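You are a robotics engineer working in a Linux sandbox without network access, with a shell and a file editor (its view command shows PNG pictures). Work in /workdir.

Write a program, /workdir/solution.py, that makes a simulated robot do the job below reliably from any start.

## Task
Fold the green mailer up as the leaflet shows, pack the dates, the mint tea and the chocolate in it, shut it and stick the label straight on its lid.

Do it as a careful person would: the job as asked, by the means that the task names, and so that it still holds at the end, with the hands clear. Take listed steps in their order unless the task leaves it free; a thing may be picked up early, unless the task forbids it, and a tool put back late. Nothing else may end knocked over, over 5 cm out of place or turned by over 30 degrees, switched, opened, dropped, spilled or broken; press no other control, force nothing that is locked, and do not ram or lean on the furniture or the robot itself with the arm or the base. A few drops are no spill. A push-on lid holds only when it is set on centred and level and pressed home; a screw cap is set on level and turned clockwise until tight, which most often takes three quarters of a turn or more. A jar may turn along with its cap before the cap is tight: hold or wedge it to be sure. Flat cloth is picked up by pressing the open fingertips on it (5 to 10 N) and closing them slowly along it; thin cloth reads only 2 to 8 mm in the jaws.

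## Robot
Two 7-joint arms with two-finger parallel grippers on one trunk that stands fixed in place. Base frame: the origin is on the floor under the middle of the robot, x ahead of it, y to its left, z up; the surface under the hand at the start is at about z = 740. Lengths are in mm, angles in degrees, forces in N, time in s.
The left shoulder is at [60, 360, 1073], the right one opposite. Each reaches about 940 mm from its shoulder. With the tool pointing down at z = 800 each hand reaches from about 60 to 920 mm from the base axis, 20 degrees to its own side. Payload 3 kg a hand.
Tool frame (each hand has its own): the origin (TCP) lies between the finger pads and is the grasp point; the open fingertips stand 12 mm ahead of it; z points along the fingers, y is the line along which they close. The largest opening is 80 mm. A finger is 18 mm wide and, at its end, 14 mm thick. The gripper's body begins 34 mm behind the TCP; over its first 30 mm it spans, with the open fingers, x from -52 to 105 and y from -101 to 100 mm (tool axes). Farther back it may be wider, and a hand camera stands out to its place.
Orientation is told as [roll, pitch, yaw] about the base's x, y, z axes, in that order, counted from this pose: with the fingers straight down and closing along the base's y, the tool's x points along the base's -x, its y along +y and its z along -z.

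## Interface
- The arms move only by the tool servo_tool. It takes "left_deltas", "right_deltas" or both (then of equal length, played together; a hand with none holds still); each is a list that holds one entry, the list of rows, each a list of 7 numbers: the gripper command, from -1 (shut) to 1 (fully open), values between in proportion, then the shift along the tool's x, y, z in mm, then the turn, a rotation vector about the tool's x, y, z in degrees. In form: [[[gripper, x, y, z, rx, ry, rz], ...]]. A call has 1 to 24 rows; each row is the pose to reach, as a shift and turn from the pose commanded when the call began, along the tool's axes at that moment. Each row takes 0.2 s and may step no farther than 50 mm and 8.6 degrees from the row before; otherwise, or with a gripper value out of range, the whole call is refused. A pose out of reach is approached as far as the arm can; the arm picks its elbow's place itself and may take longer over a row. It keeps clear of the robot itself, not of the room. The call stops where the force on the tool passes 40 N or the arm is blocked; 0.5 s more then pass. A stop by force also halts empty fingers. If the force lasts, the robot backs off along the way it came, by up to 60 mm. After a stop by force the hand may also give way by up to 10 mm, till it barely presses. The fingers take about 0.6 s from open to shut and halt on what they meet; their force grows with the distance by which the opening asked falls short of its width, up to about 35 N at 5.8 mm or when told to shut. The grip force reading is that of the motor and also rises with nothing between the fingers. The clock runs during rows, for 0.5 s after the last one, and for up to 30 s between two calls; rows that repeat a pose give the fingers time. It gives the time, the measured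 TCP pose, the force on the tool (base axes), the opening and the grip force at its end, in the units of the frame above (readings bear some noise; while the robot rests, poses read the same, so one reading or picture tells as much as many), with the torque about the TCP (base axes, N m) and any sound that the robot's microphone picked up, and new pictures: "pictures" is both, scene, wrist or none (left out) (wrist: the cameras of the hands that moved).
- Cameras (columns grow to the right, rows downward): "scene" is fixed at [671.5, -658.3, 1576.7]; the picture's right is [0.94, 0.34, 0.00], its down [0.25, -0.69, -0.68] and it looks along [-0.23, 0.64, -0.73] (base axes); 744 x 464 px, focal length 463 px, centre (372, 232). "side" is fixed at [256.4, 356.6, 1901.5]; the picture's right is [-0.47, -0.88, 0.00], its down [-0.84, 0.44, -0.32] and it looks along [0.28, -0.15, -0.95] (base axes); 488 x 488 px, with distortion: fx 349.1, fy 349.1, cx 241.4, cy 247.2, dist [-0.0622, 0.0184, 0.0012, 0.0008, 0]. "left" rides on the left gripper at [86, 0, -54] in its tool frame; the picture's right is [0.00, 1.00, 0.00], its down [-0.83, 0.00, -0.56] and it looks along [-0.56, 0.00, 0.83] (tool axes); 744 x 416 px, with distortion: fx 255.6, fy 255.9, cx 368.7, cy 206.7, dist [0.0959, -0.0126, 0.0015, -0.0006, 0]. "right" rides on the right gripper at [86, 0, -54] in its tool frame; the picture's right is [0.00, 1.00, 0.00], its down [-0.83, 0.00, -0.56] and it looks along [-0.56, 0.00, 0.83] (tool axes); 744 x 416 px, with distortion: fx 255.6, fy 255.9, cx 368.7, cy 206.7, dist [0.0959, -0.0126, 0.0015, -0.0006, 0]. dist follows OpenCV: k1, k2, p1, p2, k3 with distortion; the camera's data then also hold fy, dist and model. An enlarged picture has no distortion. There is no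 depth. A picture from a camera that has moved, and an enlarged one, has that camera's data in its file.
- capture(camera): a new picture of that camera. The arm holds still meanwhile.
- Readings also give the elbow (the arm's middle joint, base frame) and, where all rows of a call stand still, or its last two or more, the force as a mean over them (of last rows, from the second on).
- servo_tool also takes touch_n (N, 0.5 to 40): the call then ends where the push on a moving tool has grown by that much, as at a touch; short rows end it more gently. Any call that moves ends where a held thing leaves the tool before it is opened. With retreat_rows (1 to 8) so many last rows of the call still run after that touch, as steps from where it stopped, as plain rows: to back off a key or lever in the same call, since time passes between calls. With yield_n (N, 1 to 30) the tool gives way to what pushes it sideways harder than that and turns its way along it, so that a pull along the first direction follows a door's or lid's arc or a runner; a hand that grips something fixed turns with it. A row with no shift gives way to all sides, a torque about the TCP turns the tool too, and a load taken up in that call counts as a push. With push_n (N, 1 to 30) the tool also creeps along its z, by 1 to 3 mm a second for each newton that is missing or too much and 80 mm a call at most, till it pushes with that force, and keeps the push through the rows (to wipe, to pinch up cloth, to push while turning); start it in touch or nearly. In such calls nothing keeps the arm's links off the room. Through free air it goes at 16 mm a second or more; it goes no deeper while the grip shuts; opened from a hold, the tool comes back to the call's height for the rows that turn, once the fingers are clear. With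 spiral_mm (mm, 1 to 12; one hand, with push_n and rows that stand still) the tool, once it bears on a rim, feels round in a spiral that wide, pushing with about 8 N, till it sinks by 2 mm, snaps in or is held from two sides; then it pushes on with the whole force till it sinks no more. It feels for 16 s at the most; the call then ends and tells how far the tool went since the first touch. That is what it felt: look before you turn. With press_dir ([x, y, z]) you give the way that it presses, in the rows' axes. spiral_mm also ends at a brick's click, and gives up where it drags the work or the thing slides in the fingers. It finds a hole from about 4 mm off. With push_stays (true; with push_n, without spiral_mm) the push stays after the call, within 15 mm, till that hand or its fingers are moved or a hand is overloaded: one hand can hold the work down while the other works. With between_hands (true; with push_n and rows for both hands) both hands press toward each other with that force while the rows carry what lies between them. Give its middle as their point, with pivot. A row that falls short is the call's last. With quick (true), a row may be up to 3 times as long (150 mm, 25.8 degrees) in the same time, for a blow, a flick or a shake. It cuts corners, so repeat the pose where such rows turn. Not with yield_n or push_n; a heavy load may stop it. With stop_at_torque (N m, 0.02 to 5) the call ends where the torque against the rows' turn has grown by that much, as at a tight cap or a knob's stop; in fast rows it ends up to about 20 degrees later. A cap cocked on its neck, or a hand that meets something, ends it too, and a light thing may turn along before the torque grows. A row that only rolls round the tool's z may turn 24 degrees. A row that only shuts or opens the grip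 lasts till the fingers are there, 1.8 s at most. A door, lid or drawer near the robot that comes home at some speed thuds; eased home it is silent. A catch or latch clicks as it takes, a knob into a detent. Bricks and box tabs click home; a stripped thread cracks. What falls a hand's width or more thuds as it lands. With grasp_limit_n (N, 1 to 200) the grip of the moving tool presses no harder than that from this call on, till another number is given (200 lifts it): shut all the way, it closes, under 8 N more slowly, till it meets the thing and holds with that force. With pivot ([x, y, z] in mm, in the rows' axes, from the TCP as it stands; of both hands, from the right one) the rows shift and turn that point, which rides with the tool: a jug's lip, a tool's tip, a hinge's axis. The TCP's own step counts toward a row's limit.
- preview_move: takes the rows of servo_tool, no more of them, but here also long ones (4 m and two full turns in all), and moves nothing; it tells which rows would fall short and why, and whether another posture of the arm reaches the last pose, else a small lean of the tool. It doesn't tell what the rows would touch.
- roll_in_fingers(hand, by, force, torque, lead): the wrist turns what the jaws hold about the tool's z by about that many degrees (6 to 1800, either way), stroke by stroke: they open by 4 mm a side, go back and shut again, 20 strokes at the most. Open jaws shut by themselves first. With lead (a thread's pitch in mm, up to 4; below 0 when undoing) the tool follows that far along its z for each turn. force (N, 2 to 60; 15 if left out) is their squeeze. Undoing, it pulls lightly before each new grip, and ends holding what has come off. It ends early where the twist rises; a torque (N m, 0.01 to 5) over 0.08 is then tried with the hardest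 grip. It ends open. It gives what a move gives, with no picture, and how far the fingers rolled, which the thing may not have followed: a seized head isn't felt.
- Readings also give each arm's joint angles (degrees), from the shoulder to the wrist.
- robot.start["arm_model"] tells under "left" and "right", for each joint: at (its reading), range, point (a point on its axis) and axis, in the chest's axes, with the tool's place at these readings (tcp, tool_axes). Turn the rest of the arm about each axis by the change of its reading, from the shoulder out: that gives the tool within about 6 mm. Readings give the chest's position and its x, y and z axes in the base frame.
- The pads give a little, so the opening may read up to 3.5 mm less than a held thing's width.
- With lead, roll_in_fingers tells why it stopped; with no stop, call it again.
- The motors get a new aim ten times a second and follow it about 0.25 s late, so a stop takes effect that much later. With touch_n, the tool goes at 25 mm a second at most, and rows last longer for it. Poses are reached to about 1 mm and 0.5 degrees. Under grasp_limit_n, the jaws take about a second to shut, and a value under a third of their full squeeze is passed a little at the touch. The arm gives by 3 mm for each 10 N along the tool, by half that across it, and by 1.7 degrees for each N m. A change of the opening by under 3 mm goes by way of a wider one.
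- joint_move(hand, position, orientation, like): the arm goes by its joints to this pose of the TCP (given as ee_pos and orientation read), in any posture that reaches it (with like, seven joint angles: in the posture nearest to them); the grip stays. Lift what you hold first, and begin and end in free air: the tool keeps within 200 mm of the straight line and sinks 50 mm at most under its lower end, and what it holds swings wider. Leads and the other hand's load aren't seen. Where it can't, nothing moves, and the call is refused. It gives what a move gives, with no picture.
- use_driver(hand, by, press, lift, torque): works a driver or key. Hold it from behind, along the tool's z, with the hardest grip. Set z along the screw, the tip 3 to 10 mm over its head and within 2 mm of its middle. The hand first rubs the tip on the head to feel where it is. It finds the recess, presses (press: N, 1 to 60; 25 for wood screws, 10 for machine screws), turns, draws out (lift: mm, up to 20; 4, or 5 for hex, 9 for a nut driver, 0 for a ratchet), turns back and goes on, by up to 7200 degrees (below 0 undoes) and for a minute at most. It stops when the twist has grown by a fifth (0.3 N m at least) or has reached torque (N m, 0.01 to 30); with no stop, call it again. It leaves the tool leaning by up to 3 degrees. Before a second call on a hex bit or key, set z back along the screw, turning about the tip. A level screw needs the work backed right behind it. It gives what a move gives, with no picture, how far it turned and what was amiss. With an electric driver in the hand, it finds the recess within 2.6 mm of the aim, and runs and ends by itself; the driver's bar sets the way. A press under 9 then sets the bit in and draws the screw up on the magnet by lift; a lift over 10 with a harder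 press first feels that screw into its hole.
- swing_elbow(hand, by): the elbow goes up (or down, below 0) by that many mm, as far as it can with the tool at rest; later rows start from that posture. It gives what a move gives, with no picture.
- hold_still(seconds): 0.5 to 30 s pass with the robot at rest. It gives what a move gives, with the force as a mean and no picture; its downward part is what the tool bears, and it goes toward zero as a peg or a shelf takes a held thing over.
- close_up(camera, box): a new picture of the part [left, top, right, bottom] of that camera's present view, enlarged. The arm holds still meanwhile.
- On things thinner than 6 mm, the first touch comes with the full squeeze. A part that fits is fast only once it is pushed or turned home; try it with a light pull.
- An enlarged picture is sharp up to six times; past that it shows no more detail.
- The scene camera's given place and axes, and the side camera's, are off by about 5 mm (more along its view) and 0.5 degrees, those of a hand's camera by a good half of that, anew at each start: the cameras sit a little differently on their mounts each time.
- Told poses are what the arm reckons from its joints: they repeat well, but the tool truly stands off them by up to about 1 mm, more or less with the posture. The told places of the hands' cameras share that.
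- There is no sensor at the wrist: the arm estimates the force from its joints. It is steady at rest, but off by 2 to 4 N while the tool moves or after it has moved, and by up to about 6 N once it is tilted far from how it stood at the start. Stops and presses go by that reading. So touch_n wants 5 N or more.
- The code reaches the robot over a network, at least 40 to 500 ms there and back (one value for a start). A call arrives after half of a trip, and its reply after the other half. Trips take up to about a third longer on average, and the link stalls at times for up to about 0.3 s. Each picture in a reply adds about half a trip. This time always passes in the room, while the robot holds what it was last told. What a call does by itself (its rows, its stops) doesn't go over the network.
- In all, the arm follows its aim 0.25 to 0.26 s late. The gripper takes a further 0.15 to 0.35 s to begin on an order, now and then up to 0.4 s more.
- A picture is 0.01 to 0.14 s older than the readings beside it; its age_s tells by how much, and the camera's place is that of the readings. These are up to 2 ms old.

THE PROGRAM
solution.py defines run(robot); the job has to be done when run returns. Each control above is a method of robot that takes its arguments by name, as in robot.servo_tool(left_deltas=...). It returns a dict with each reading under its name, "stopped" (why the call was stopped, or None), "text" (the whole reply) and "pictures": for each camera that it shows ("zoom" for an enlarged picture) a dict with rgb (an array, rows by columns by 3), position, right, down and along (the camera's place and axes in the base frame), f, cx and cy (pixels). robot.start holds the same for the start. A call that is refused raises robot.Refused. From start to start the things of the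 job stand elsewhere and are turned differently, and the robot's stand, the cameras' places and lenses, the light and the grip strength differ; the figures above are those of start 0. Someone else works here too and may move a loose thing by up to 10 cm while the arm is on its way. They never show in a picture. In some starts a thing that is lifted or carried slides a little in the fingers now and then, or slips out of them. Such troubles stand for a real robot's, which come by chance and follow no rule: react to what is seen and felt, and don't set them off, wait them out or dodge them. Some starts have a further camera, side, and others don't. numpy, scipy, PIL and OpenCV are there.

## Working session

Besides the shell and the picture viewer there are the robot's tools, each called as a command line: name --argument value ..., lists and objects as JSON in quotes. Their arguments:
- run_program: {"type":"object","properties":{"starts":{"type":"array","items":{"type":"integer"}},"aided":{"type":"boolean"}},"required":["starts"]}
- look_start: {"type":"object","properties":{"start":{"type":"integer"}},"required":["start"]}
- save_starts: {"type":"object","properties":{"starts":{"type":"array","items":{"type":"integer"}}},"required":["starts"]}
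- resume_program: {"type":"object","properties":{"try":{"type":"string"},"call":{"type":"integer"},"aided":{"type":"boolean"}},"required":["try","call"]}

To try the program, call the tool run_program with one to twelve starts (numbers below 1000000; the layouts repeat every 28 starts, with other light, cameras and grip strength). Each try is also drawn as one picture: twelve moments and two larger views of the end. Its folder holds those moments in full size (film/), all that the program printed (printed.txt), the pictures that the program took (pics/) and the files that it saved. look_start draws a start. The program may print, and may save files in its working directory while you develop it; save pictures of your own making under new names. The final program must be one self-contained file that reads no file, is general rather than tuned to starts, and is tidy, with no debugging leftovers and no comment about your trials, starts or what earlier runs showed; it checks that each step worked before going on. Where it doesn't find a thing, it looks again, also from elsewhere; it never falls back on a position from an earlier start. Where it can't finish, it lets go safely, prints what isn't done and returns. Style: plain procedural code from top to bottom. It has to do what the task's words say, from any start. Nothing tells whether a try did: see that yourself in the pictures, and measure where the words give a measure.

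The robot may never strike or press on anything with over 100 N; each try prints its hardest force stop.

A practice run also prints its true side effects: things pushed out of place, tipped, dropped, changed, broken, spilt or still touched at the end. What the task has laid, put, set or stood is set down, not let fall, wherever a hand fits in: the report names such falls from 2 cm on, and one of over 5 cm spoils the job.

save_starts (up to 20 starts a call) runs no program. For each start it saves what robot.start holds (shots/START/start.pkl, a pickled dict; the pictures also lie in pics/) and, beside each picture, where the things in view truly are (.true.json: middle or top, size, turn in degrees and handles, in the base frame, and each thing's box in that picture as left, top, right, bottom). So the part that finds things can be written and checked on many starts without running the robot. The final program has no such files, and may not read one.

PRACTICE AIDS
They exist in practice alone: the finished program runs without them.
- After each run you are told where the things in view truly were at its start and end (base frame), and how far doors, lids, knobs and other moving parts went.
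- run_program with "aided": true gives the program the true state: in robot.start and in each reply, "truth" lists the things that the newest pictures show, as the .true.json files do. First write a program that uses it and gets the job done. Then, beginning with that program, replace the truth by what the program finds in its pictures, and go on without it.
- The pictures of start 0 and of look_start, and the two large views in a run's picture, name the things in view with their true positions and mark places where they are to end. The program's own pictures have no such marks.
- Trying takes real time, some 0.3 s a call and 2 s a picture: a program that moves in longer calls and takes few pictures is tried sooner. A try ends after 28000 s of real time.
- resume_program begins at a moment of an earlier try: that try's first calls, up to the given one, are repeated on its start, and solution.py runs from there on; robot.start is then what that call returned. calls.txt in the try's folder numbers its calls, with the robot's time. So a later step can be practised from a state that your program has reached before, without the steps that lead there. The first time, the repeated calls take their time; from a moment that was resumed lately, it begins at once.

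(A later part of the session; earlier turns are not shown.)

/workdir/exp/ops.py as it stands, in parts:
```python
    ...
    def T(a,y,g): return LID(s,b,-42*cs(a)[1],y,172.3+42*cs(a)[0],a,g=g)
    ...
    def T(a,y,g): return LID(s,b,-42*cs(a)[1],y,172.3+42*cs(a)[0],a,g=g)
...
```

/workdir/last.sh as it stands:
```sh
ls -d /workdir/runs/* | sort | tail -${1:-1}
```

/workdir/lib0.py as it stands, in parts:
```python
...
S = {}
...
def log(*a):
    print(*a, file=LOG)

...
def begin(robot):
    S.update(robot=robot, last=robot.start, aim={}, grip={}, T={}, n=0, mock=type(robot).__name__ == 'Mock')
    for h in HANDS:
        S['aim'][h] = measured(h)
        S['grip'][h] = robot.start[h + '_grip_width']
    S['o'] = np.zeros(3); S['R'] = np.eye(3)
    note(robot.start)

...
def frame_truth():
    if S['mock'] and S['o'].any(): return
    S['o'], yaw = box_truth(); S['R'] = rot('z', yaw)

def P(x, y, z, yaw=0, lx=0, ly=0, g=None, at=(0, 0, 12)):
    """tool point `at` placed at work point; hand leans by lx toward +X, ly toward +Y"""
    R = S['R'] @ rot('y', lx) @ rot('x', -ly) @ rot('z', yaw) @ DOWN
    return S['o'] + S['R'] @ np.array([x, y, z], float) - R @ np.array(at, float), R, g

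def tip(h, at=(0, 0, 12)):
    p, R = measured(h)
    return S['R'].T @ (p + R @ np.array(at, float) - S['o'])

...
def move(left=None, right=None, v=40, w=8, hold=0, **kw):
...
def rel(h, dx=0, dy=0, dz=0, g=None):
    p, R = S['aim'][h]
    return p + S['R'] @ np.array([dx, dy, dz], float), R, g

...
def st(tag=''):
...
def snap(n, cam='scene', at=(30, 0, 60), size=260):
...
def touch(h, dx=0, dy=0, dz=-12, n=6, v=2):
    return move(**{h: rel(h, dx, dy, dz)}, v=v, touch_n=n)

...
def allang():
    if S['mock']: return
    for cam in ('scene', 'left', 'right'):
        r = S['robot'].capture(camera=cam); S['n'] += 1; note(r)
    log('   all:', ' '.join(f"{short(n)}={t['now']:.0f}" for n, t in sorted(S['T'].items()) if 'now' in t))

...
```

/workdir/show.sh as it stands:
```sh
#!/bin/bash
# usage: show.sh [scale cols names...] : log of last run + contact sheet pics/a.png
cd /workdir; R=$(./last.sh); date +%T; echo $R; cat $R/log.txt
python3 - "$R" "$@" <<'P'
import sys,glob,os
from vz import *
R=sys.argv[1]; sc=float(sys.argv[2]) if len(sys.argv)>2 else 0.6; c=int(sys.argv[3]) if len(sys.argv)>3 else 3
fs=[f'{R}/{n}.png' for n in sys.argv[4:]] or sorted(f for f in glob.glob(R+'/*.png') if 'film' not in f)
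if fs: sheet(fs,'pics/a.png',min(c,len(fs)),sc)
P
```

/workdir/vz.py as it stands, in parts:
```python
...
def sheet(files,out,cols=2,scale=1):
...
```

```bash
cd /workdir && ./show.sh 0.6 3
```

```text
16:28:30
/workdir/runs/056_start5
   all: BW=91 FW=89 LIW=91 LLW=93 LOW=90 LWT=88 L=92 RFE=90 RIW=85 RLW=92 ROW=90 RWT=95 TF=88
[6] in t=745 L[279.5,501.9,185.9] F[1,1,2] g54 R[-0.6,-0.1,76.1] F[-4,-5,0] g24 box[216,348,1] y-88 t0 BW=91 FW=89 LIW=91 LLW=93 LOW=90 LWT=88 L=92 RIW=85 RLW=92 ROW=90 RWT=95 TF=88
[7] pinch t=750 R[-0.6,-0.2,99.8] F[0,-7,0] g0 RFE=90
   label [34. -2. 91.] -104.0 18 [815.0, 846.0] True [-11.4, 3.6, 2.5, 164.5, 134.9, 51.0, -80.7]
[8] lift t=753 R[-5.6,-0.2,170.0] F[-2,-5,1] g0
   label [ 24.  -2. 148.] -102.0 38 [859.0, 916.0] True [-12.1, -14.4, 6.0, 168.7, 127.7, 42.4, -65.9]
[13] over t=764 L[19.4,199.1,169.8] F[3,0,0] g0 R[-3.4,-39.4,126.1] F[1,-6,2] g0
   label [ 15. -15. 105.] -88.0 51 [816.0, 873.0] True [15.2, 17.6, 26.4, 136.9, 161.1, 31.9, -53.4]
[15] laid t=768 R[-17.6,-39.5,99.2] F[1,-5,-1] g0
   label [  4. -14.  91.] -91.0 15 [815.0, 846.0] True [12.2, 21.9, 30.2, 133.8, 151.3, 24.4, -38.2]
[20] pinned t=778 L[33.6,-1.4,78.5] F[-2,1,11] g0
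   label [  3. -14.  90.] -88.0 18 [814.0, 846.0] True [12.3, 22.1, 30.0, 133.7, 151.5, 24.5, -38.4]
[22] open t=781 R[-17.4,-39.1,98.2] F[0,-5,0] g9
   label [  4. -14.  89.] -86.0 22 [814.0, 844.0] True [12.3, 22.1, 30.0, 133.7, 151.5, 24.5, -38.4]
[23] off t=785 R[-25.2,-69.2,98.0] F[1,-5,2] g9
   label [  2. -15.  74.] -91.0 3 [812.0, 816.0] True [9.6, 18.8, 30.2, 138.9, 148.2, 27.3, -36.1]
   label [  2. -15.  74.] -91.0 3 [812.0, 816.0] True [-2.3, -9.5, 25.1, 158.9, 113.5, 38.3, -4.8]
[31] dab t=798 L[20.1,-15.0,75.1] F[-2,1,12] g0 R[-26.7,-219.4,178.2] F[2,-5,1] g9
   label [  2. -15.  74.] -91.0 3 [812.0, 816.0] True [-2.3, -9.6, 25.1, 158.9, 113.5, 38.3, -4.8]
[36] dab t=807 L[-0.1,-14.5,74.3] F[0,2,9] g0
   label [  2. -15.  74.] -91.0 3 [812.0, 816.0] True [-2.2, -9.6, 25.1, 158.9, 113.5, 38.3, -4.8]
[41] dab t=816 L[-19.8,-15.1,73.4] F[-2,3,11] g0
   label [  3. -15.  74.] -91.0 3 [812.0, 816.0] True [-2.2, -9.6, 25.1, 158.9, 113.5, 38.3, -4.8]
   label [  3. -15.  74.] -91.0 3 [812.0, 816.0] True [-2.2, -9.6, 25.1, 158.9, 113.5, 38.3, -4.8]
```

View /workdir/pics/a.png

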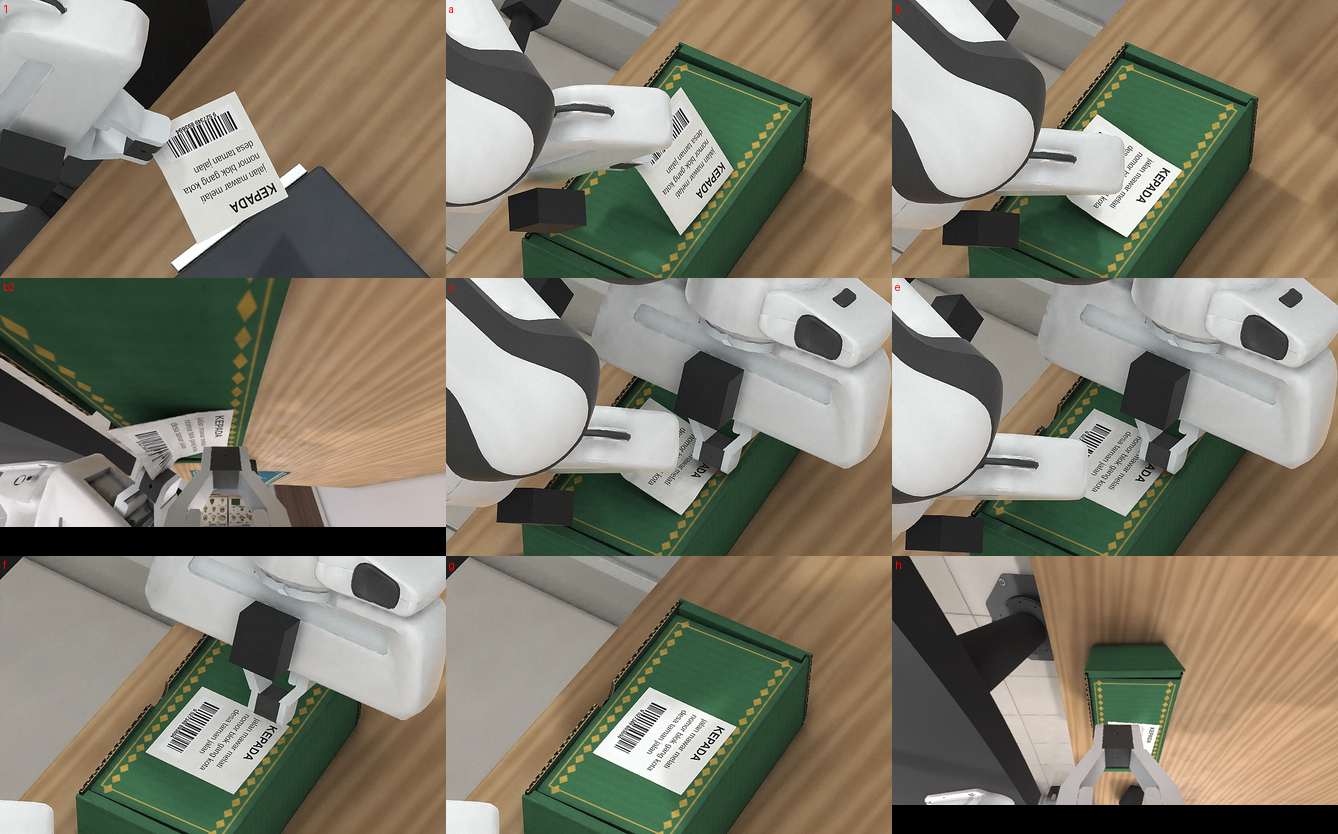

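```bash
cd /workdir && sed -n '286,304p' runs/056_start5/calls.txt | cut -c1-120; cat > exp/e34.py <<'E'
def lab():
    t=S['T']['label']; log('   label',np.round(S['R'].T@(np.array(t['centre'])-S['o'])),t['yaw'],t['tilt'],t['foot_top_z'],'label' in S['seen'],S['T']['green mailer']['yaw'],S['T']['green mailer']['centre'])
def run(robot):
    begin(robot); allang(); frame_truth(); Y=-15
    sn=lambda k:snap(k,at=(0,-15,75),size=80)
    sn('0'); lab()
    move(right=rel('right',dy=-120,dz=80),v=20)
    D=lambda z,a=0:P(0,Y,z,-40+a,g=25)
    move(left=[D(120),D(84)],v=10); touch('left',dz=-16,n=5); z=tip('left')[2]; st('touch'); lab()
    move(left=D(z,10),w=1); st('twist'); lab(); move(left=D(120,10),v=5); move(left=rel('left',dy=150,dz=50)); sn('1'); lab()
E
cat lib0.py exp/ops.py exp/e34.py > solution.py
```

```text
286 761.1 s servo_tool
287 763.6 s servo_tool
288 763.9 s close_up
289 768.4 s servo_tool
290 768.6 s close_up
291 773.1 s servo_tool
292 773.4 s capture
293 776.6 s servo_tool
294 778.5 s servo_tool
295 778.8 s close_up
296 781.3 s servo_tool
297 785.2 s servo_tool
298 785.5 s close_up
299 788.8 s servo_tool
300 790.8 s servo_tool
301 791.7 s servo_tool
302 792.0 s close_up
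303 794.1 s servo_tool
304 796.3 s servo_tool
```

resume_program --try "056_start5" --call 301 --aided true

```text
start 5: the program ran to its end; ended at 810 s after 12 calls; force stops 0; side effects: none; picture: runs/057_start5/film.png
truly, at the start (base frame, mm): green mailer middle [445.0, 16.0, 741.0], turned -88.0 degrees; dates middle [592.0, 603.0, 757.0], turned -13.0 degrees; green mailer inside top [449.0, 16.0, 743.0], turned -88.0 degrees; mint tea middle [573.0, 520.0, 757.0], turned -13.0 degrees; chocolate middle [553.0, 438.0, 757.0], turned -13.0 degrees; label middle [482.0, -319.0, 815.0], turned -104.0 degrees; green mailer back wall middle [533.0, 19.0, 741.0], turned to -0.0 degrees (shut 90.0, open 0.0); green mailer lid middle [619.0, 22.0, 741.0], turned to -0.0 degrees (shut 90.0, open 0.0); green mailer right back ear middle [535.0, -104.0, 741.0], turned to 0.0 degrees (shut 90.0, open 0.0); green mailer right lid wing middle [622.0, -97.0, 741.0], turned to 0.0 degrees (shut 90.0, open 0.0); green mailer left back ear middle [527.0, 142.0, 741.0], turned to 0.0 degrees (shut 90.0, open 0.0); green mailer right outer wall middle [449.0, -124.0, 741.0], turned to -0.0 degrees (shut 90.0, open 0.0); green mailer left lid wing middle [614.0, 141.0, 741.0], turned to 0.0 degrees (shut 90.0, open 0.0); green mailer front wall middle [357.0, 13.0, 741.0], turned to -0.0 degrees (shut 90.0, open 0.0); green mailer left outer wall middle [440.0, 156.0, 741.0], turned to -0.0 degrees (shut 90.0, open 0.0); green mailer tuck flap middle [702.0, 25.0, 741.0], turned to -0.0 degrees (shut 90.0, open 0.0)
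truly, at the end (base frame, mm): label middle [461.0, 57.0, 814.0], turned -91.0 degrees; green mailer left wall top middle [454.0, 172.0, 815.0], turned to 88.1 degrees (shut 90.0, open 0.0); green mailer left lid wing middle [457.0, 162.0, 785.0], turned to 93.4 degrees (shut 90.0, open 0.0); green mailer left outer wall middle [454.0, 175.0, 778.0], turned to 89.6 degrees (shut 90.0, open 0.0); green mailer left inner wall middle [454.0, 168.0, 779.0], turned to 91.3 degrees (shut 90.0, open 0.0); green mailer lid middle [458.0, 72.0, 812.0], turned to 91.6 degrees (shut 90.0, open 0.0); green mailer back wall middle [509.0, 74.0, 778.0], turned to 91.0 degrees (shut 90.0, open 0.0); green mailer tuck flap middle [409.0, 70.0, 777.0], turned to 88.0 degrees (shut 90.0, open 0.0); green mailer front wall middle [406.0, 70.0, 778.0], turned to 89.2 degrees (shut 90.0, open 0.0); label feeder middle [529.0, -331.0, 777.0], turned -104.0 degrees; green mailer right wall top middle [462.0, -28.0, 814.0], turned to 94.7 degrees (shut 90.0, open 0.0); green mailer right lid wing middle [464.0, -19.0, 785.0], turned to 92.2 degrees (shut 90.0, open 0.0); green mailer right inner wall middle [462.0, -24.0, 778.0], turned to 84.7 degrees (shut 90.0, open 0.0); green mailer right outer wall middle [462.0, -32.0, 778.0], turned to 89.7 degrees (shut 90.0, open 0.0); beige work board middle [573.0, 520.0, 744.0], turned -13.0 degrees; prayer mat middle [570.0, -545.0, 742.0], its own corners [[392.0, -427.0, 741.0], [392.0, -666.0, 741.0], [749.0, -669.0, 741.0], [749.0, -421.0, 741.0]], 100% lying open
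truly, parts that move: green mailer back wall turns from 90 (shut) to 0 (open) degrees: -0 at the start, -0 to 91 on the way, 91 at the end; green mailer lid turns from 90 (shut) to 0 (open) degrees: -0 at the start, -0 to 91.7 on the way, 91.6 at the end; green mailer right back ear turns from 90 (shut) to 0 (open) degrees: 0 at the start, 0 to 0 on the way, 0 at the end; green mailer right lid wing turns from 90 (shut) to 0 (open) degrees: 0 at the start, 0 to 92.3 on the way, 92.2 at the end; green mailer left back ear turns from 90 (shut) to 0 (open) degrees: 0 at the start, 0 to 0 on the way, 0 at the end; green mailer right outer wall turns from 90 (shut) to 0 (open) degrees: -0 at the start, -0 to 89.7 on the way, 89.7 at the end; green mailer left lid wing turns from 90 (shut) to 0 (open) degrees: 0 at the start, 0 to 93.4 on the way, 93.4 at the end; green mailer front wall turns from 90 (shut) to 0 (open) degrees: -0 at the start, -0 to 89.2 on the way, 89.2 at the end
```

```bash
cd /workdir && ./show.sh 0.8 2
```

```text
16:31:00
/workdir/runs/057_start5
   all: BW=91 FW=89 LIW=91 LLW=93 LOW=90 LWT=88 L=92 RFE=90 RIW=85 RLW=92 ROW=90 RWT=95 TF=88
   label [  2. -15.  74.] -91.0 3 [812.0, 816.0] True -88.0 [458.0, 72.0, 741.0]
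[8] touch t=802 L[0.3,-15.4,75.2] F[2,0,1] g25 R[-26.3,-339.4,257.9] F[1,-4,1] g9 box[0,0,1] y-88 t0 BW=91 FW=89 LOW=90 LWT=88 L=92 RFE=90 RIW=85 RLW=92 ROW=90 RWT=95 TF=88
   label [  2. -15.  74.] -91.0 3 [812.0, 816.0] True -88.0 [458.0, 72.0, 741.0]
[9] twist t=805
   label [  2. -15.  74.] -91.0 3 [812.0, 816.0] True -88.0 [458.0, 72.0, 741.0]
   label [  2. -15.  74.] -91.0 3 [812.0, 816.0] True -88.0 [458.0, 72.0, 741.0]
```

```bash
cd /workdir && cat > exp/e34.py <<'E'
def lab():
    t=S['T']['label']; log('   label',np.round(S['R'].T@(np.array(t['centre'])-S['o'])),t['yaw'],t['tilt'],t['foot_top_z'],'label' in S['seen'],S['T']['green mailer']['yaw'],S['T']['green mailer']['centre'])
def run(robot):
    begin(robot); allang(); frame_truth(); Y=-15
    move(right=rel('right',dy=-120,dz=80),v=20)
    D=lambda z,a=0:P(0,Y,z,-10+a,g=25)
    move(left=[D(120),D(84)],v=10); move(left=D(71),v=2); st('touch'); lab()
    move(left=D(71,10),w=1); st('twist'); lab(); move(left=D(120,10),v=5); move(left=rel('left',dy=150,dz=50)); allang(); lab()
E
cat lib0.py exp/ops.py exp/e34.py > solution.py
```

```text
(no output)
```

resume_program --try "056_start5" --call 301 --aided true

```text
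start 5: the program crashed; ended at 793 s after 3 calls; force stops 0; side effects: none; picture: runs/058_start5/film.png
truly, at the start (base frame, mm): green mailer middle [445.0, 16.0, 741.0], turned -88.0 degrees; dates middle [592.0, 603.0, 757.0], turned -13.0 degrees; green mailer inside top [449.0, 16.0, 743.0], turned -88.0 degrees; mint tea middle [573.0, 520.0, 757.0], turned -13.0 degrees; chocolate middle [553.0, 438.0, 757.0], turned -13.0 degrees; label middle [482.0, -319.0, 815.0], turned -104.0 degrees; green mailer back wall middle [533.0, 19.0, 741.0], turned to -0.0 degrees (shut 90.0, open 0.0); green mailer lid middle [619.0, 22.0, 741.0], turned to -0.0 degrees (shut 90.0, open 0.0); green mailer right back ear middle [535.0, -104.0, 741.0], turned to 0.0 degrees (shut 90.0, open 0.0); green mailer right lid wing middle [622.0, -97.0, 741.0], turned to 0.0 degrees (shut 90.0, open 0.0); green mailer left back ear middle [527.0, 142.0, 741.0], turned to 0.0 degrees (shut 90.0, open 0.0); green mailer right outer wall middle [449.0, -124.0, 741.0], turned to -0.0 degrees (shut 90.0, open 0.0); green mailer left lid wing middle [614.0, 141.0, 741.0], turned to 0.0 degrees (shut 90.0, open 0.0); green mailer front wall middle [357.0, 13.0, 741.0], turned to -0.0 degrees (shut 90.0, open 0.0); green mailer left outer wall middle [440.0, 156.0, 741.0], turned to -0.0 degrees (shut 90.0, open 0.0); green mailer tuck flap middle [702.0, 25.0, 741.0], turned to -0.0 degrees (shut 90.0, open 0.0)
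truly, at the end (base frame, mm): label middle [461.0, 57.0, 814.0], turned -91.0 degrees; green mailer lid middle [458.0, 72.0, 812.0], turned to 91.6 degrees (shut 90.0, open 0.0); green mailer back wall middle [509.0, 74.0, 778.0], turned to 91.0 degrees (shut 90.0, open 0.0); green mailer left wall top middle [454.0, 172.0, 815.0], turned to 88.1 degrees (shut 90.0, open 0.0); green mailer tuck flap middle [409.0, 70.0, 777.0], turned to 88.0 degrees (shut 90.0, open 0.0); green mailer right wall top middle [462.0, -28.0, 814.0], turned to 94.7 degrees (shut 90.0, open 0.0); green mailer front wall middle [406.0, 70.0, 778.0], turned to 89.2 degrees (shut 90.0, open 0.0); green mailer right lid wing middle [464.0, -19.0, 785.0], turned to 92.2 degrees (shut 90.0, open 0.0); green mailer right inner wall middle [462.0, -24.0, 778.0], turned to 84.7 degrees (shut 90.0, open 0.0); green mailer left outer wall middle [454.0, 175.0, 778.0], turned to 89.6 degrees (shut 90.0, open 0.0); green mailer right outer wall middle [462.0, -32.0, 778.0], turned to 89.7 degrees (shut 90.0, open 0.0); green mailer right front ear middle [433.0, -29.0, 777.0], turned to 89.5 degrees (shut 90.0, open 0.0); label feeder middle [529.0, -331.0, 777.0], turned -104.0 degrees; leaflet middle [842.0, 363.0, 873.0], turned -84.0 degrees
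truly, parts that move: green mailer back wall turns from 90 (shut) to 0 (open) degrees: -0 at the start, -0 to 91 on the way, 91 at the end; green mailer lid turns from 90 (shut) to 0 (open) degrees: -0 at the start, -0 to 91.6 on the way, 91.6 at the end; green mailer right back ear turns from 90 (shut) to 0 (open) degrees: 0 at the start, 0 to 0 on the way, 0 at the end; green mailer right lid wing turns from 90 (shut) to 0 (open) degrees: 0 at the start, 0 to 92.2 on the way, 92.2 at the end; green mailer left back ear turns from 90 (shut) to 0 (open) degrees: 0 at the start, 0 to 0 on the way, 0 at the end; green mailer right outer wall turns from 90 (shut) to 0 (open) degrees: -0 at the start, -0 to 89.7 on the way, 89.7 at the end; green mailer left lid wing turns from 90 (shut) to 0 (open) degrees: 0 at the start, 0 to 0 on the way, 0 at the end; green mailer front wall turns from 90 (shut) to 0 (open) degrees: -0 at the start, -0 to 89.2 on the way, 89.2 at the end
Traceback (most recent call last):
  File "solution.py", line 447, in run
    begin(robot); allang(); frame_truth(); Y=-15
                            ~~~~~~~~~~~^^
  File "solution.py", line 66, in frame_truth
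    S['o'], yaw = box_truth(); S['R'] = rot('z', yaw)
                  ~~~~~~~~~^^
  File "solution.py", line 60, in box_truth
    m = S['T']['green mailer']
        ~~~~~~^^^^^^^^^^^^^^^^
KeyError: 'green mailer'
```

```bash
cd /workdir && ./show.sh 0.8 2
```

```text
16:33:33
/workdir/runs/058_start5
   all: BW=91 FW=89 LOW=90 LWT=88 L=92 RFE=90 RIW=85 RLW=92 ROW=90 RWT=95 TF=88
```

```bash
cd /workdir && sed -i "s/allang(); frame_truth(); Y=-15/allang(); S['o']=np.array([458,72,740.]); S['R']=rot('z',2); S['T'].setdefault('green mailer',dict(yaw=-88,centre=[458,72,741],tilt=0)); Y=-15/" exp/e34.py && cat lib0.py exp/ops.py exp/e34.py > solution.py
```

```text
(no output)
```

resume_program --try "056_start5" --call 301 --aided true

```text
start 5: the program ran to its end; ended at 811 s after 12 calls; force stops 0; side effects: none; picture: runs/059_start5/film.png
truly, at the start (base frame, mm): green mailer middle [445.0, 16.0, 741.0], turned -88.0 degrees; dates middle [592.0, 603.0, 757.0], turned -13.0 degrees; green mailer inside top [449.0, 16.0, 743.0], turned -88.0 degrees; mint tea middle [573.0, 520.0, 757.0], turned -13.0 degrees; chocolate middle [553.0, 438.0, 757.0], turned -13.0 degrees; label middle [482.0, -319.0, 815.0], turned -104.0 degrees; green mailer back wall middle [533.0, 19.0, 741.0], turned to -0.0 degrees (shut 90.0, open 0.0); green mailer lid middle [619.0, 22.0, 741.0], turned to -0.0 degrees (shut 90.0, open 0.0); green mailer right back ear middle [535.0, -104.0, 741.0], turned to 0.0 degrees (shut 90.0, open 0.0); green mailer right lid wing middle [622.0, -97.0, 741.0], turned to 0.0 degrees (shut 90.0, open 0.0); green mailer left back ear middle [527.0, 142.0, 741.0], turned to 0.0 degrees (shut 90.0, open 0.0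); green mailer right outer wall middle [449.0, -124.0, 741.0], turned to -0.0 degrees (shut 90.0, open 0.0); green mailer left lid wing middle [614.0, 141.0, 741.0], turned to 0.0 degrees (shut 90.0, open 0.0); green mailer front wall middle [357.0, 13.0, 741.0], turned to -0.0 degrees (shut 90.0, open 0.0); green mailer left outer wall middle [440.0, 156.0, 741.0], turned to -0.0 degrees (shut 90.0, open 0.0); green mailer tuck flap middle [702.0, 25.0, 741.0], turned to -0.0 degrees (shut 90.0, open 0.0)
truly, at the end (base frame, mm): green mailer middle [457.0, 72.0, 741.0], turned -88.0 degrees; label middle [460.0, 58.0, 814.0], turned -90.0 degrees; green mailer left wall top middle [454.0, 173.0, 815.0], turned to 88.1 degrees (shut 90.0, open 0.0); green mailer left lid wing middle [456.0, 163.0, 785.0], turned to 93.4 degrees (shut 90.0, open 0.0); green mailer left outer wall middle [453.0, 176.0, 778.0], turned to 89.6 degrees (shut 90.0, open 0.0); green mailer left inner wall middle [454.0, 169.0, 779.0], turned to 91.3 degrees (shut 90.0, open 0.0); green mailer left front ear middle [424.0, 171.0, 777.0], turned to 89.5 degrees (shut 90.0, open 0.0); green mailer lid middle [458.0, 72.0, 812.0], turned to 91.6 degrees (shut 90.0, open 0.0); green mailer back wall middle [508.0, 74.0, 778.0], turned to 91.1 degrees (shut 90.0, open 0.0); green mailer tuck flap middle [409.0, 71.0, 777.0], turned to 88.0 degrees (shut 90.0, open 0.0); green mailer front wall middle [405.0, 70.0, 778.0], turned to 89.2 degrees (shut 90.0, open 0.0); label feeder middle [529.0, -331.0, 777.0], turned -104.0 degrees; green mailer right wall top middle [461.0, -28.0, 814.0], turned to 94.7 degrees (shut 90.0, open 0.0); green mailer right lid wing middle [463.0, -18.0, 785.0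], turned to 92.2 degrees (shut 90.0, open 0.0); green mailer right inner wall middle [461.0, -24.0, 778.0], turned to 84.7 degrees (shut 90.0, open 0.0); green mailer right outer wall middle [461.0, -31.0, 778.0], turned to 89.7 degrees (shut 90.0, open 0.0)
truly, parts that move: green mailer back wall turns from 90 (shut) to 0 (open) degrees: -0 at the start, -0 to 91.1 on the way, 91.1 at the end; green mailer lid turns from 90 (shut) to 0 (open) degrees: -0 at the start, -0 to 91.7 on the way, 91.6 at the end; green mailer right back ear turns from 90 (shut) to 0 (open) degrees: 0 at the start, 0 to 0 on the way, 0 at the end; green mailer right lid wing turns from 90 (shut) to 0 (open) degrees: 0 at the start, 0 to 92.2 on the way, 92.2 at the end; green mailer left back ear turns from 90 (shut) to 0 (open) degrees: 0 at the start, 0 to 0 on the way, 0 at the end; green mailer right outer wall turns from 90 (shut) to 0 (open) degrees: -0 at the start, -0 to 89.7 on the way, 89.7 at the end; green mailer left lid wing turns from 90 (shut) to 0 (open) degrees: 0 at the start, 0 to 93.4 on the way, 93.4 at the end; green mailer front wall turns from 90 (shut) to 0 (open) degrees: -0 at the start, -0 to 89.2 on the way, 89.2 at the end
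```

```bash
cd /workdir && ./show.sh 0.8 2; cat model.py; cat vz.py; cat lay.py
```

```text
16:40:32
/workdir/runs/059_start5
   all: BW=91 FW=89 LOW=90 LWT=88 L=92 RFE=90 RIW=85 RLW=92 ROW=90 RWT=95 TF=88
[6] touch t=802 L[-0.2,-15.2,74.7] F[-1,2,8] g25 R[-26.8,-339.2,258.0] F[1,-5,1] g9 box[0,0,1] y-88 t0 BW=91 FW=89 LOW=90 LWT=88 L=92 RFE=90 RIW=85 RLW=92 ROW=90 RWT=95 TF=88
   label [  2. -15.  74.] -91.0 3 [812.0, 816.0] True -88 [458, 72, 741]
[7] twist t=804 L[1.6,-15.8,74.8] F[3,-2,7] g25
   label [  2. -14.  74.] -90.0 3 [812.0, 816.0] True -88 [458, 72, 741]
   all: BW=91 FW=89 LFE=90 LIW=91 LLW=93 LOW=90 LWT=88 L=92 RFE=90 RIW=85 RLW=92 ROW=90 RWT=95 TF=88
   label [  2. -14.  74.] -90.0 3 [812.0, 816.0] True -88.0 [457.0, 72.0, 741.0]
import numpy as np, cv2
from scipy.spatial.transform import Rotation as Rot
from scipy.spatial import ConvexHull, cKDTree
def rot(a,d): return Rot.from_euler(a,d,degrees=True).as_matrix()
def H(R=np.eye(3),p=(0,0,0)):
    T=np.eye(4); T[:3,:3]=R; T[:3,3]=p; return T
DH=[(0,333,0),(0,0,-90),(0,316,90),(82.5,0,90),(-82.5,384,-90),(0,0,90),(88,0,90)]
PRE=[H(rot('x',al))@H(p=(a,0,d)) for a,d,al in DH]
SG={'right':np.array([1,1,1,-1,1,-1,1.]),'left':np.array([-1,1,-1,-1,-1,-1,-1.])}
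OFF=np.array([0,0,0,0,0,180,0.])
RANGE=np.array([[-164,164],[-99,99],[-164,164],[6,174],[-164,164],[-33,179],[-209,119.]])
TOOL=H(rot('z',180),(0,0,207))
def fk(h,r):
    q=np.radians(SG[h]*r+OFF); T=H(p=(60,360 if h=='left' else -360,740)); out=[]
    for A,a in zip(PRE,q):
        c,s=np.cos(a),np.sin(a)
        T=T@A@np.array([[c,-s,0,0],[s,c,0,0],[0,0,1,0],[0,0,0,1]]); out.append(T)
    out.append(T@TOOL); return out
REST=np.array([0,0,0,130,0,50,0.])
def ik(h,r,p,R,it=25):
    r=np.array(r,float)
    for k in range(it):
        F=fk(h,r); T=F[-1]
        e=np.r_[(p-T[:3,3])/300,Rot.from_matrix(R@T[:3,:3].T).as_rotvec()]
        if k>1 and np.abs(e).max()<3e-4: break
        J=np.array([np.r_[np.cross(f[:3,2],T[:3,3]-f[:3,3])/300,f[:3,2]]*s for f,s in zip(F,SG[h])]).T
        Ji=J.T@np.linalg.inv(J@J.T+1e-3*np.eye(6))
        d=np.degrees(Ji@e)
        if k==0: d+=0.03*(np.eye(7)-Ji@J)@(REST-r)
        r=np.clip(r+np.clip(d,-15,15),RANGE[:,0],RANGE[:,1])
    return r,np.linalg.norm(e[:3])*300,np.degrees(np.linalg.norm(e[3:]))
def boxp(x,y,z): return np.array([[a,b,c] for a in x for b in y for c in z],float)
def cyl(c,ax,r,l0,l1,n=14):
    a=np.arange(n)*2*np.pi/n; i=[k for k in range(3) if k!=ax]; o=[]
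    for l in (l0,l1):
        P=np.zeros((n,3)); P[:,i[0]]=r*np.cos(a); P[:,i[1]]=r*np.sin(a); P[:,ax]=l; o.append(P+c)
    return np.vstack(o)
class Cv:
    def __init__(s,V,step=8):
        h=ConvexHull(V); s.V=np.asarray(V,float); s.F=h.simplices; s.N=h.equations[:,:3]; s.E=np.unique(h.equations.round(5),axis=0); pts=[]
        for f in s.F:
            A,B,C=s.V[f]; n=int(max(np.linalg.norm(A-B),np.linalg.norm(A-C),np.linalg.norm(B-C))/step*1.5)+1
            i,j=np.meshgrid(np.arange(n+1),np.arange(n+1)); m=i+j<=n
            pts.append(A+np.outer(i[m]/n,B-A)+np.outer(j[m]/n,C-A))
        P=np.vstack(pts); _,k=np.unique((P/step*1.3).round(),axis=0,return_index=True); s.P=np.vstack([P[k],s.V[h.vertices]])
        s.c=(s.V.max(0)+s.V.min(0))/2; s.r=np.linalg.norm(s.V-s.c,axis=1).max()
def dist(a,Ta,b,Tb,far=60):
    T=np.linalg.inv(Tb)@Ta
    d=np.linalg.norm(T[:3,:3]@a.c+T[:3,3]-b.c)-a.r-b.r
    if d>far: return d
    V=a.V@T[:3,:3].T+T[:3,3]; d=(V@b.E[:,:3].T+b.E[:,3]).min(0).max()
    if d>far: return d
    P=a.P@T[:3,:3].T+T[:3,3]; d1=(P@b.E[:,:3].T+b.E[:,3]).max(1).min()
    Q=(b.P-T[:3,3])@T[:3,:3]; d2=(Q@a.E[:,:3].T+a.E[:,3]).max(1).min()
    return min(d1,d2) if min(d1,d2)<3 else max(d1,d2)
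Z=np.zeros(3)
FING=np.vstack([boxp((-6.5,6.5),(0,15),(12,)),boxp((-8.8,8.8),(0,15),(9.5,-6))])
FING2=np.vstack([boxp((-8.8,8.8),(8,15.5),(-6,)),boxp((-10.5,10.5),(11,26),(-23,-34))])
CAM=boxp((-13,13),(-13,13),(-26,0))@rot('y',-34).T+[86,0,-54]+[0,0,-3]
HAND=dict(body=Cv(np.vstack([boxp((-16,16),(-97,97),(-34,)),boxp((-20,20),(-101,101),(-42,)),boxp((-21,21),(-100,100),(-100,)),boxp((-31,31),(-15,15),(-92,-100))]),6),
  blk=Cv(boxp((-52,-28),(-17,17),(-45,-80)),5),cam=Cv(CAM,5),
  stalk=Cv(np.vstack([boxp((28,),(-5,5),(-88,-98)),boxp((84,),(-5,5),(-66,-76))]),4),
  l7=Cv(np.vstack([cyl(Z,2,44,-107,-156),boxp((-20,20),(-92,),(-105,-135))])),plug=Cv(boxp((-8,8),(40,103),(-95,-126))))
FP=[Cv(FING,3),Cv(FING*[1,-1,1],3),Cv(FING2,3),Cv(FING2*[1,-1,1],3)]
LINK=[('l4',3,Cv(np.vstack([cyl(Z,2,55,-55,105),cyl(np.array([-82.5,0,0]),1,55,40,124)]),14)),
 ('l5a',4,Cv(np.vstack([cyl(Z,2,55,-260,-215),boxp((-30,30),(60,112),(-120,))]),12)),
 ('l5b',4,Cv(np.vstack([boxp((-30,30),(60,112),(-120,)),cyl(Z,1,50,45,100),cyl(Z,1,32,100,128)]),10)),
 ('l6',5,Cv(np.vstack([cyl(Z,2,48,-44,50),cyl(np.array([88,0,0]),1,44,-51,78)]),10))]
def hand_parts(T,g):
    return [(n,c,T) for n,c in HAND.items()]+[(n,c,T@H(p=(0,s*g/2,0))) for n,c,s in zip(('tip+','tip-','fin+','fin-'),FP,(1,-1,1,-1))]
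def arm_parts(h,r,g):
    F=fk(h,r); return hand_parts(F[-1],g)+[(n,c,F[i]) for n,i,c in LINK]
def pairs(A,B,lim,far=60):
    o=[(round(float(d),1),a[0],b[0]) for a in A for b in B for d in [dist(a[1],a[2],b[1],b[2],far)] if d<lim]
    return sorted(o)
def slab(poly): return Cv(np.array([[x,y,z] for x,y in poly for z in (0,3)]),4)
def rect(x0,x1,y0,y1): return [(x0,y0),(x1,y0),(x1,y1),(x0,y1)]
PAN={'B':(None,None,None,slab(rect(-51.3,51.3,-103,103))),
 'FW':('B',(-51.3,0),(0,1),slab(rect(-124.3,-51.3,-100,100))),'BW':('B',(51.3,0),(0,-1),slab(rect(51.3,124.3,-100,100))),
 'L':('BW',(124.3,0),(0,-1),slab(rect(124.3,223.6,-92,92))),
 'TF':('L',(223.6,0),(0,-1),slab([(223.6,87),(223.6,-87),(270,87),(270,-87),(284,81),(284,-81),(290,67),(290,-67)]))}
for k,s in (('L',1),('R',-1)):
    m=lambda P:[(x,s*y) for x,y in P]
    ear=[(54.5,100),(122,100),(120.5,123),(106,146.5),(58,146.5),(54.5,143)]
    PAN[k+'FE']=('FW',(0,s*100),(s,0),slab(m([(-x,y) for x,y in ear])))
    PAN[k+'BE']=('BW',(0,s*100),(s,0),slab(m(ear)))
    PAN[k+'LW']=('L',(0,s*92),(s,0),slab(m([(126.5,92),(128,104),(134,119),(146,137),(168,155.5),(195,155.5),(217,92)])))
    PAN[k+'OW']=('B',(0,s*103),(s,0),slab(m(rect(-52.5,52.5,103,176))))
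    PAN[k+'WT']=(k+'OW',(0,s*176),(s,0),slab(m(rect(-48.5,48.5,176,183))))
    PAN[k+'IW']=(k+'WT',(0,s*183),(s,0),slab(m([(-48.5,183),(48.5,183),(45.5,253),(-45.5,253)])))
def box_parts(T,A):
    Ts={}
    for n,(par,p,ax,c) in PAN.items():
        if par is None: Ts[n]=T; continue
        p=np.array([p[0],p[1],1.5]); R=Rot.from_rotvec(np.array([ax[0],ax[1],0.])*np.radians(A.get(n,0))).as_matrix()
        Ts[n]=Ts[par]@H(R,p-R@p)
    return [(n,PAN[n][3],Ts[n]) for n in PAN]
def lowest(parts): return min(((c.V@T[2,:3]+T[2,3]).min()-740,n) for n,c,T in parts if not n.startswith('tip'))
def draw(parts,c,az,el,size=420,span=520):
    R=rot('z',az)@rot('y',el); f,l,u=R.T; im=np.full((size,size,3),255,np.uint8); zb=np.full((size,size),1e9)
    for n,cv,T in parts:
        V=cv.V@T[:3,:3].T+T[:3,3]-c; Q=np.c_[size/2-V@l*size/span,size/2-V@u*size/span,V@f]
        col=np.array((60,170,90) if n in PAN else (90,90,90) if n[:3] in('cam','blk','sta','tip') else (230,200,120) if n[0]=='_' else (215,215,230))
        for fa,N in zip(cv.F,cv.N@T[:3,:3].T):
            if N@f>-1e-3: continue
            m=np.zeros((size,size),np.uint8); cv2.fillConvexPoly(m,Q[fa,:2].round().astype(np.int32),1); y,x=np.nonzero(m)
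            try: k=np.linalg.solve(np.c_[Q[fa,:2],np.ones(3)],Q[fa,2])
            except Exception: continue
            z=np.clip(k[0]*x+k[1]*y+k[2],Q[fa,2].min(),Q[fa,2].max()); ok=z<zb[y,x]; zb[y[ok],x[ok]]=z[ok]; im[y[ok],x[ok]]=col*(0.65+0.35*N@np.array([-.4,.35,.85]))
    return im
import numpy as np, json, cv2
from PIL import Image
def load(p):
    d=json.load(open(p+'.json')); d={k:(np.array(v) if isinstance(v,list) else v) for k,v in d.items()}
    d['rgb']=np.array(Image.open(p+'.png').convert('RGB')); return d
def proj(c,P):
    Q=(np.asarray(P,float)-c['position'])@np.array([c['right'],c['down'],c['along']]).T
    z=np.maximum(Q[...,2],1e-3); x=Q[...,0]/z; y=Q[...,1]/z
    if 'dist' in c:
        k1,k2,p1,p2,k3=c['dist']; r=x*x+y*y; r=np.minimum(r,4); s=1+k1*r+k2*r*r
        x,y=x*s+2*p1*x*y+p2*(r+2*x*x),y*s+p1*(r+2*y*y)+2*p2*x*y
    return np.stack([c['f']*x+c['cx'],c.get('fy',c['f'])*y+c['cy']],-1)
def mosaic(cs,P):
    acc=np.zeros(P.shape); W=np.zeros(P.shape[:2])+1e-9
    for c in cs:
        uv=(proj(c,P)-0.5).astype(np.float32); h,w=c['rgb'].shape[:2]
        im=cv2.remap(c['rgb'],uv[...,0],uv[...,1],cv2.INTER_CUBIC)
        wt=np.clip(np.minimum(np.minimum(uv[...,0],w-1-uv[...,0]),np.minimum(uv[...,1],h-1-uv[...,1])),0,None)**4
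        acc+=im*wt[...,None]; W+=wt
    return (acc/W[...,None]).clip(0,255).astype(np.uint8)
def sheet(files,out,cols=2,scale=1):
    ims=[Image.open(f).convert('RGB') for f in files]
    ims=[i.resize((int(i.width*scale),int(i.height*scale)),Image.LANCZOS) for i in ims]
    w=max(i.width for i in ims); h=max(i.height for i in ims)
    W=Image.new('RGB',(w*cols,h*((len(ims)+cols-1)//cols)))
    from PIL import ImageDraw
    for k,i in enumerate(ims):
        ImageDraw.Draw(i).text((3,3),files[k].split('/')[-1][:-4],fill=(255,0,0))
        W.paste(i,(w*(k%cols),h*(k//cols)))
    W.save(out)
import json,glob,pickle
from vz import *
import model
def truth(i):
    T={}
    for f in glob.glob(f'/workdir/shots/{i}/pics/*.true.json'):
        for t in json.load(open(f))['things']: T[t['name']]=t
    return T
if __name__=='__main__':
    k=4.2; xs=np.arange(1050,220,-k); ys=np.arange(640,-600,-k)
    G=np.stack(np.broadcast_arrays(xs[:,None],ys[None,:],745.),-1)
    px=lambda p:(int((640-p[1])/k),int((1050-p[0])/k))
    ims=[]
    for i in range(28):
        s=pickle.load(open(f'shots/{i}/start.pkl','rb')); c={a:np.array(b) if isinstance(b,list) else b for a,b in s['pictures']['scene'].items()}
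        im=mosaic([c],G).copy(); T=truth(i)
        if 'label' in T:
            t=T['label']; R=model.rot('z',t['yaw']+90)[:2,:2]
            for poly in (model.rect(-35,35,-35,35),model.rect(-11,107,-60,60)):
                cv2.polylines(im,[np.array([px(R@p+t['centre'][:2]) for p in poly])],True,(255,0,0),1)
        for x in (400,500,600,700,800): cv2.circle(im,px((x,0)),2,(255,255,0),-1)
        cv2.putText(im,str(i),(3,16),0,0.6,(255,255,0),2); ims.append(im)
    ims+=[ims[0]*0]*2
    Image.fromarray(np.vstack([np.hstack(ims[r*6:r*6+6]) for r in range(5)])).save('pics/lay.png')
```

```bash
cd /workdir; ls runs/037_start5/pics | head -30; ls runs/*/pics/*.png | wc -l; cat runs/037_start5/pics/$(ls runs/037_start5/pics | grep left.json | head -1); python3 - <<'E'
from vz import *
sheet([f'shots/{i}/pics/000_right.png' for i in (0,1,2,3,4,6,7,8,9,10,11,12,13,14,15,16)],'pics/a.png',4,0.5)
E
```

```text
093_left.json
093_left.png
095_scene.json
095_scene.png
096_left.json
096_left.png
097_right.json
097_right.png
106_scene.json
106_scene.png
107_zoom.json
107_zoom.png
119_scene.json
119_scene.png
120_left.json
120_left.png
121_right.json
121_right.png
122_zoom.json
122_zoom.png
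136_scene.json
136_scene.png
137_left.json
137_left.png
138_right.json
138_right.png
139_zoom.json
139_zoom.png
140_left.json
140_left.png
513
{"position": [450.4, 105.9, 859.8], "right": [-0.9998, -0.0167, 0.0], "down": [-0.016, 0.9523, -0.3049], "along": [0.0051, -0.3049, -0.9523], "f": 255.6, "cx": 368.7, "cy": 206.7, "fy": 255.9, "dist": [0.0959, -0.0126, 0.0015, -0.0006, 0], "model": "radial", "age_s": 0.041}
```

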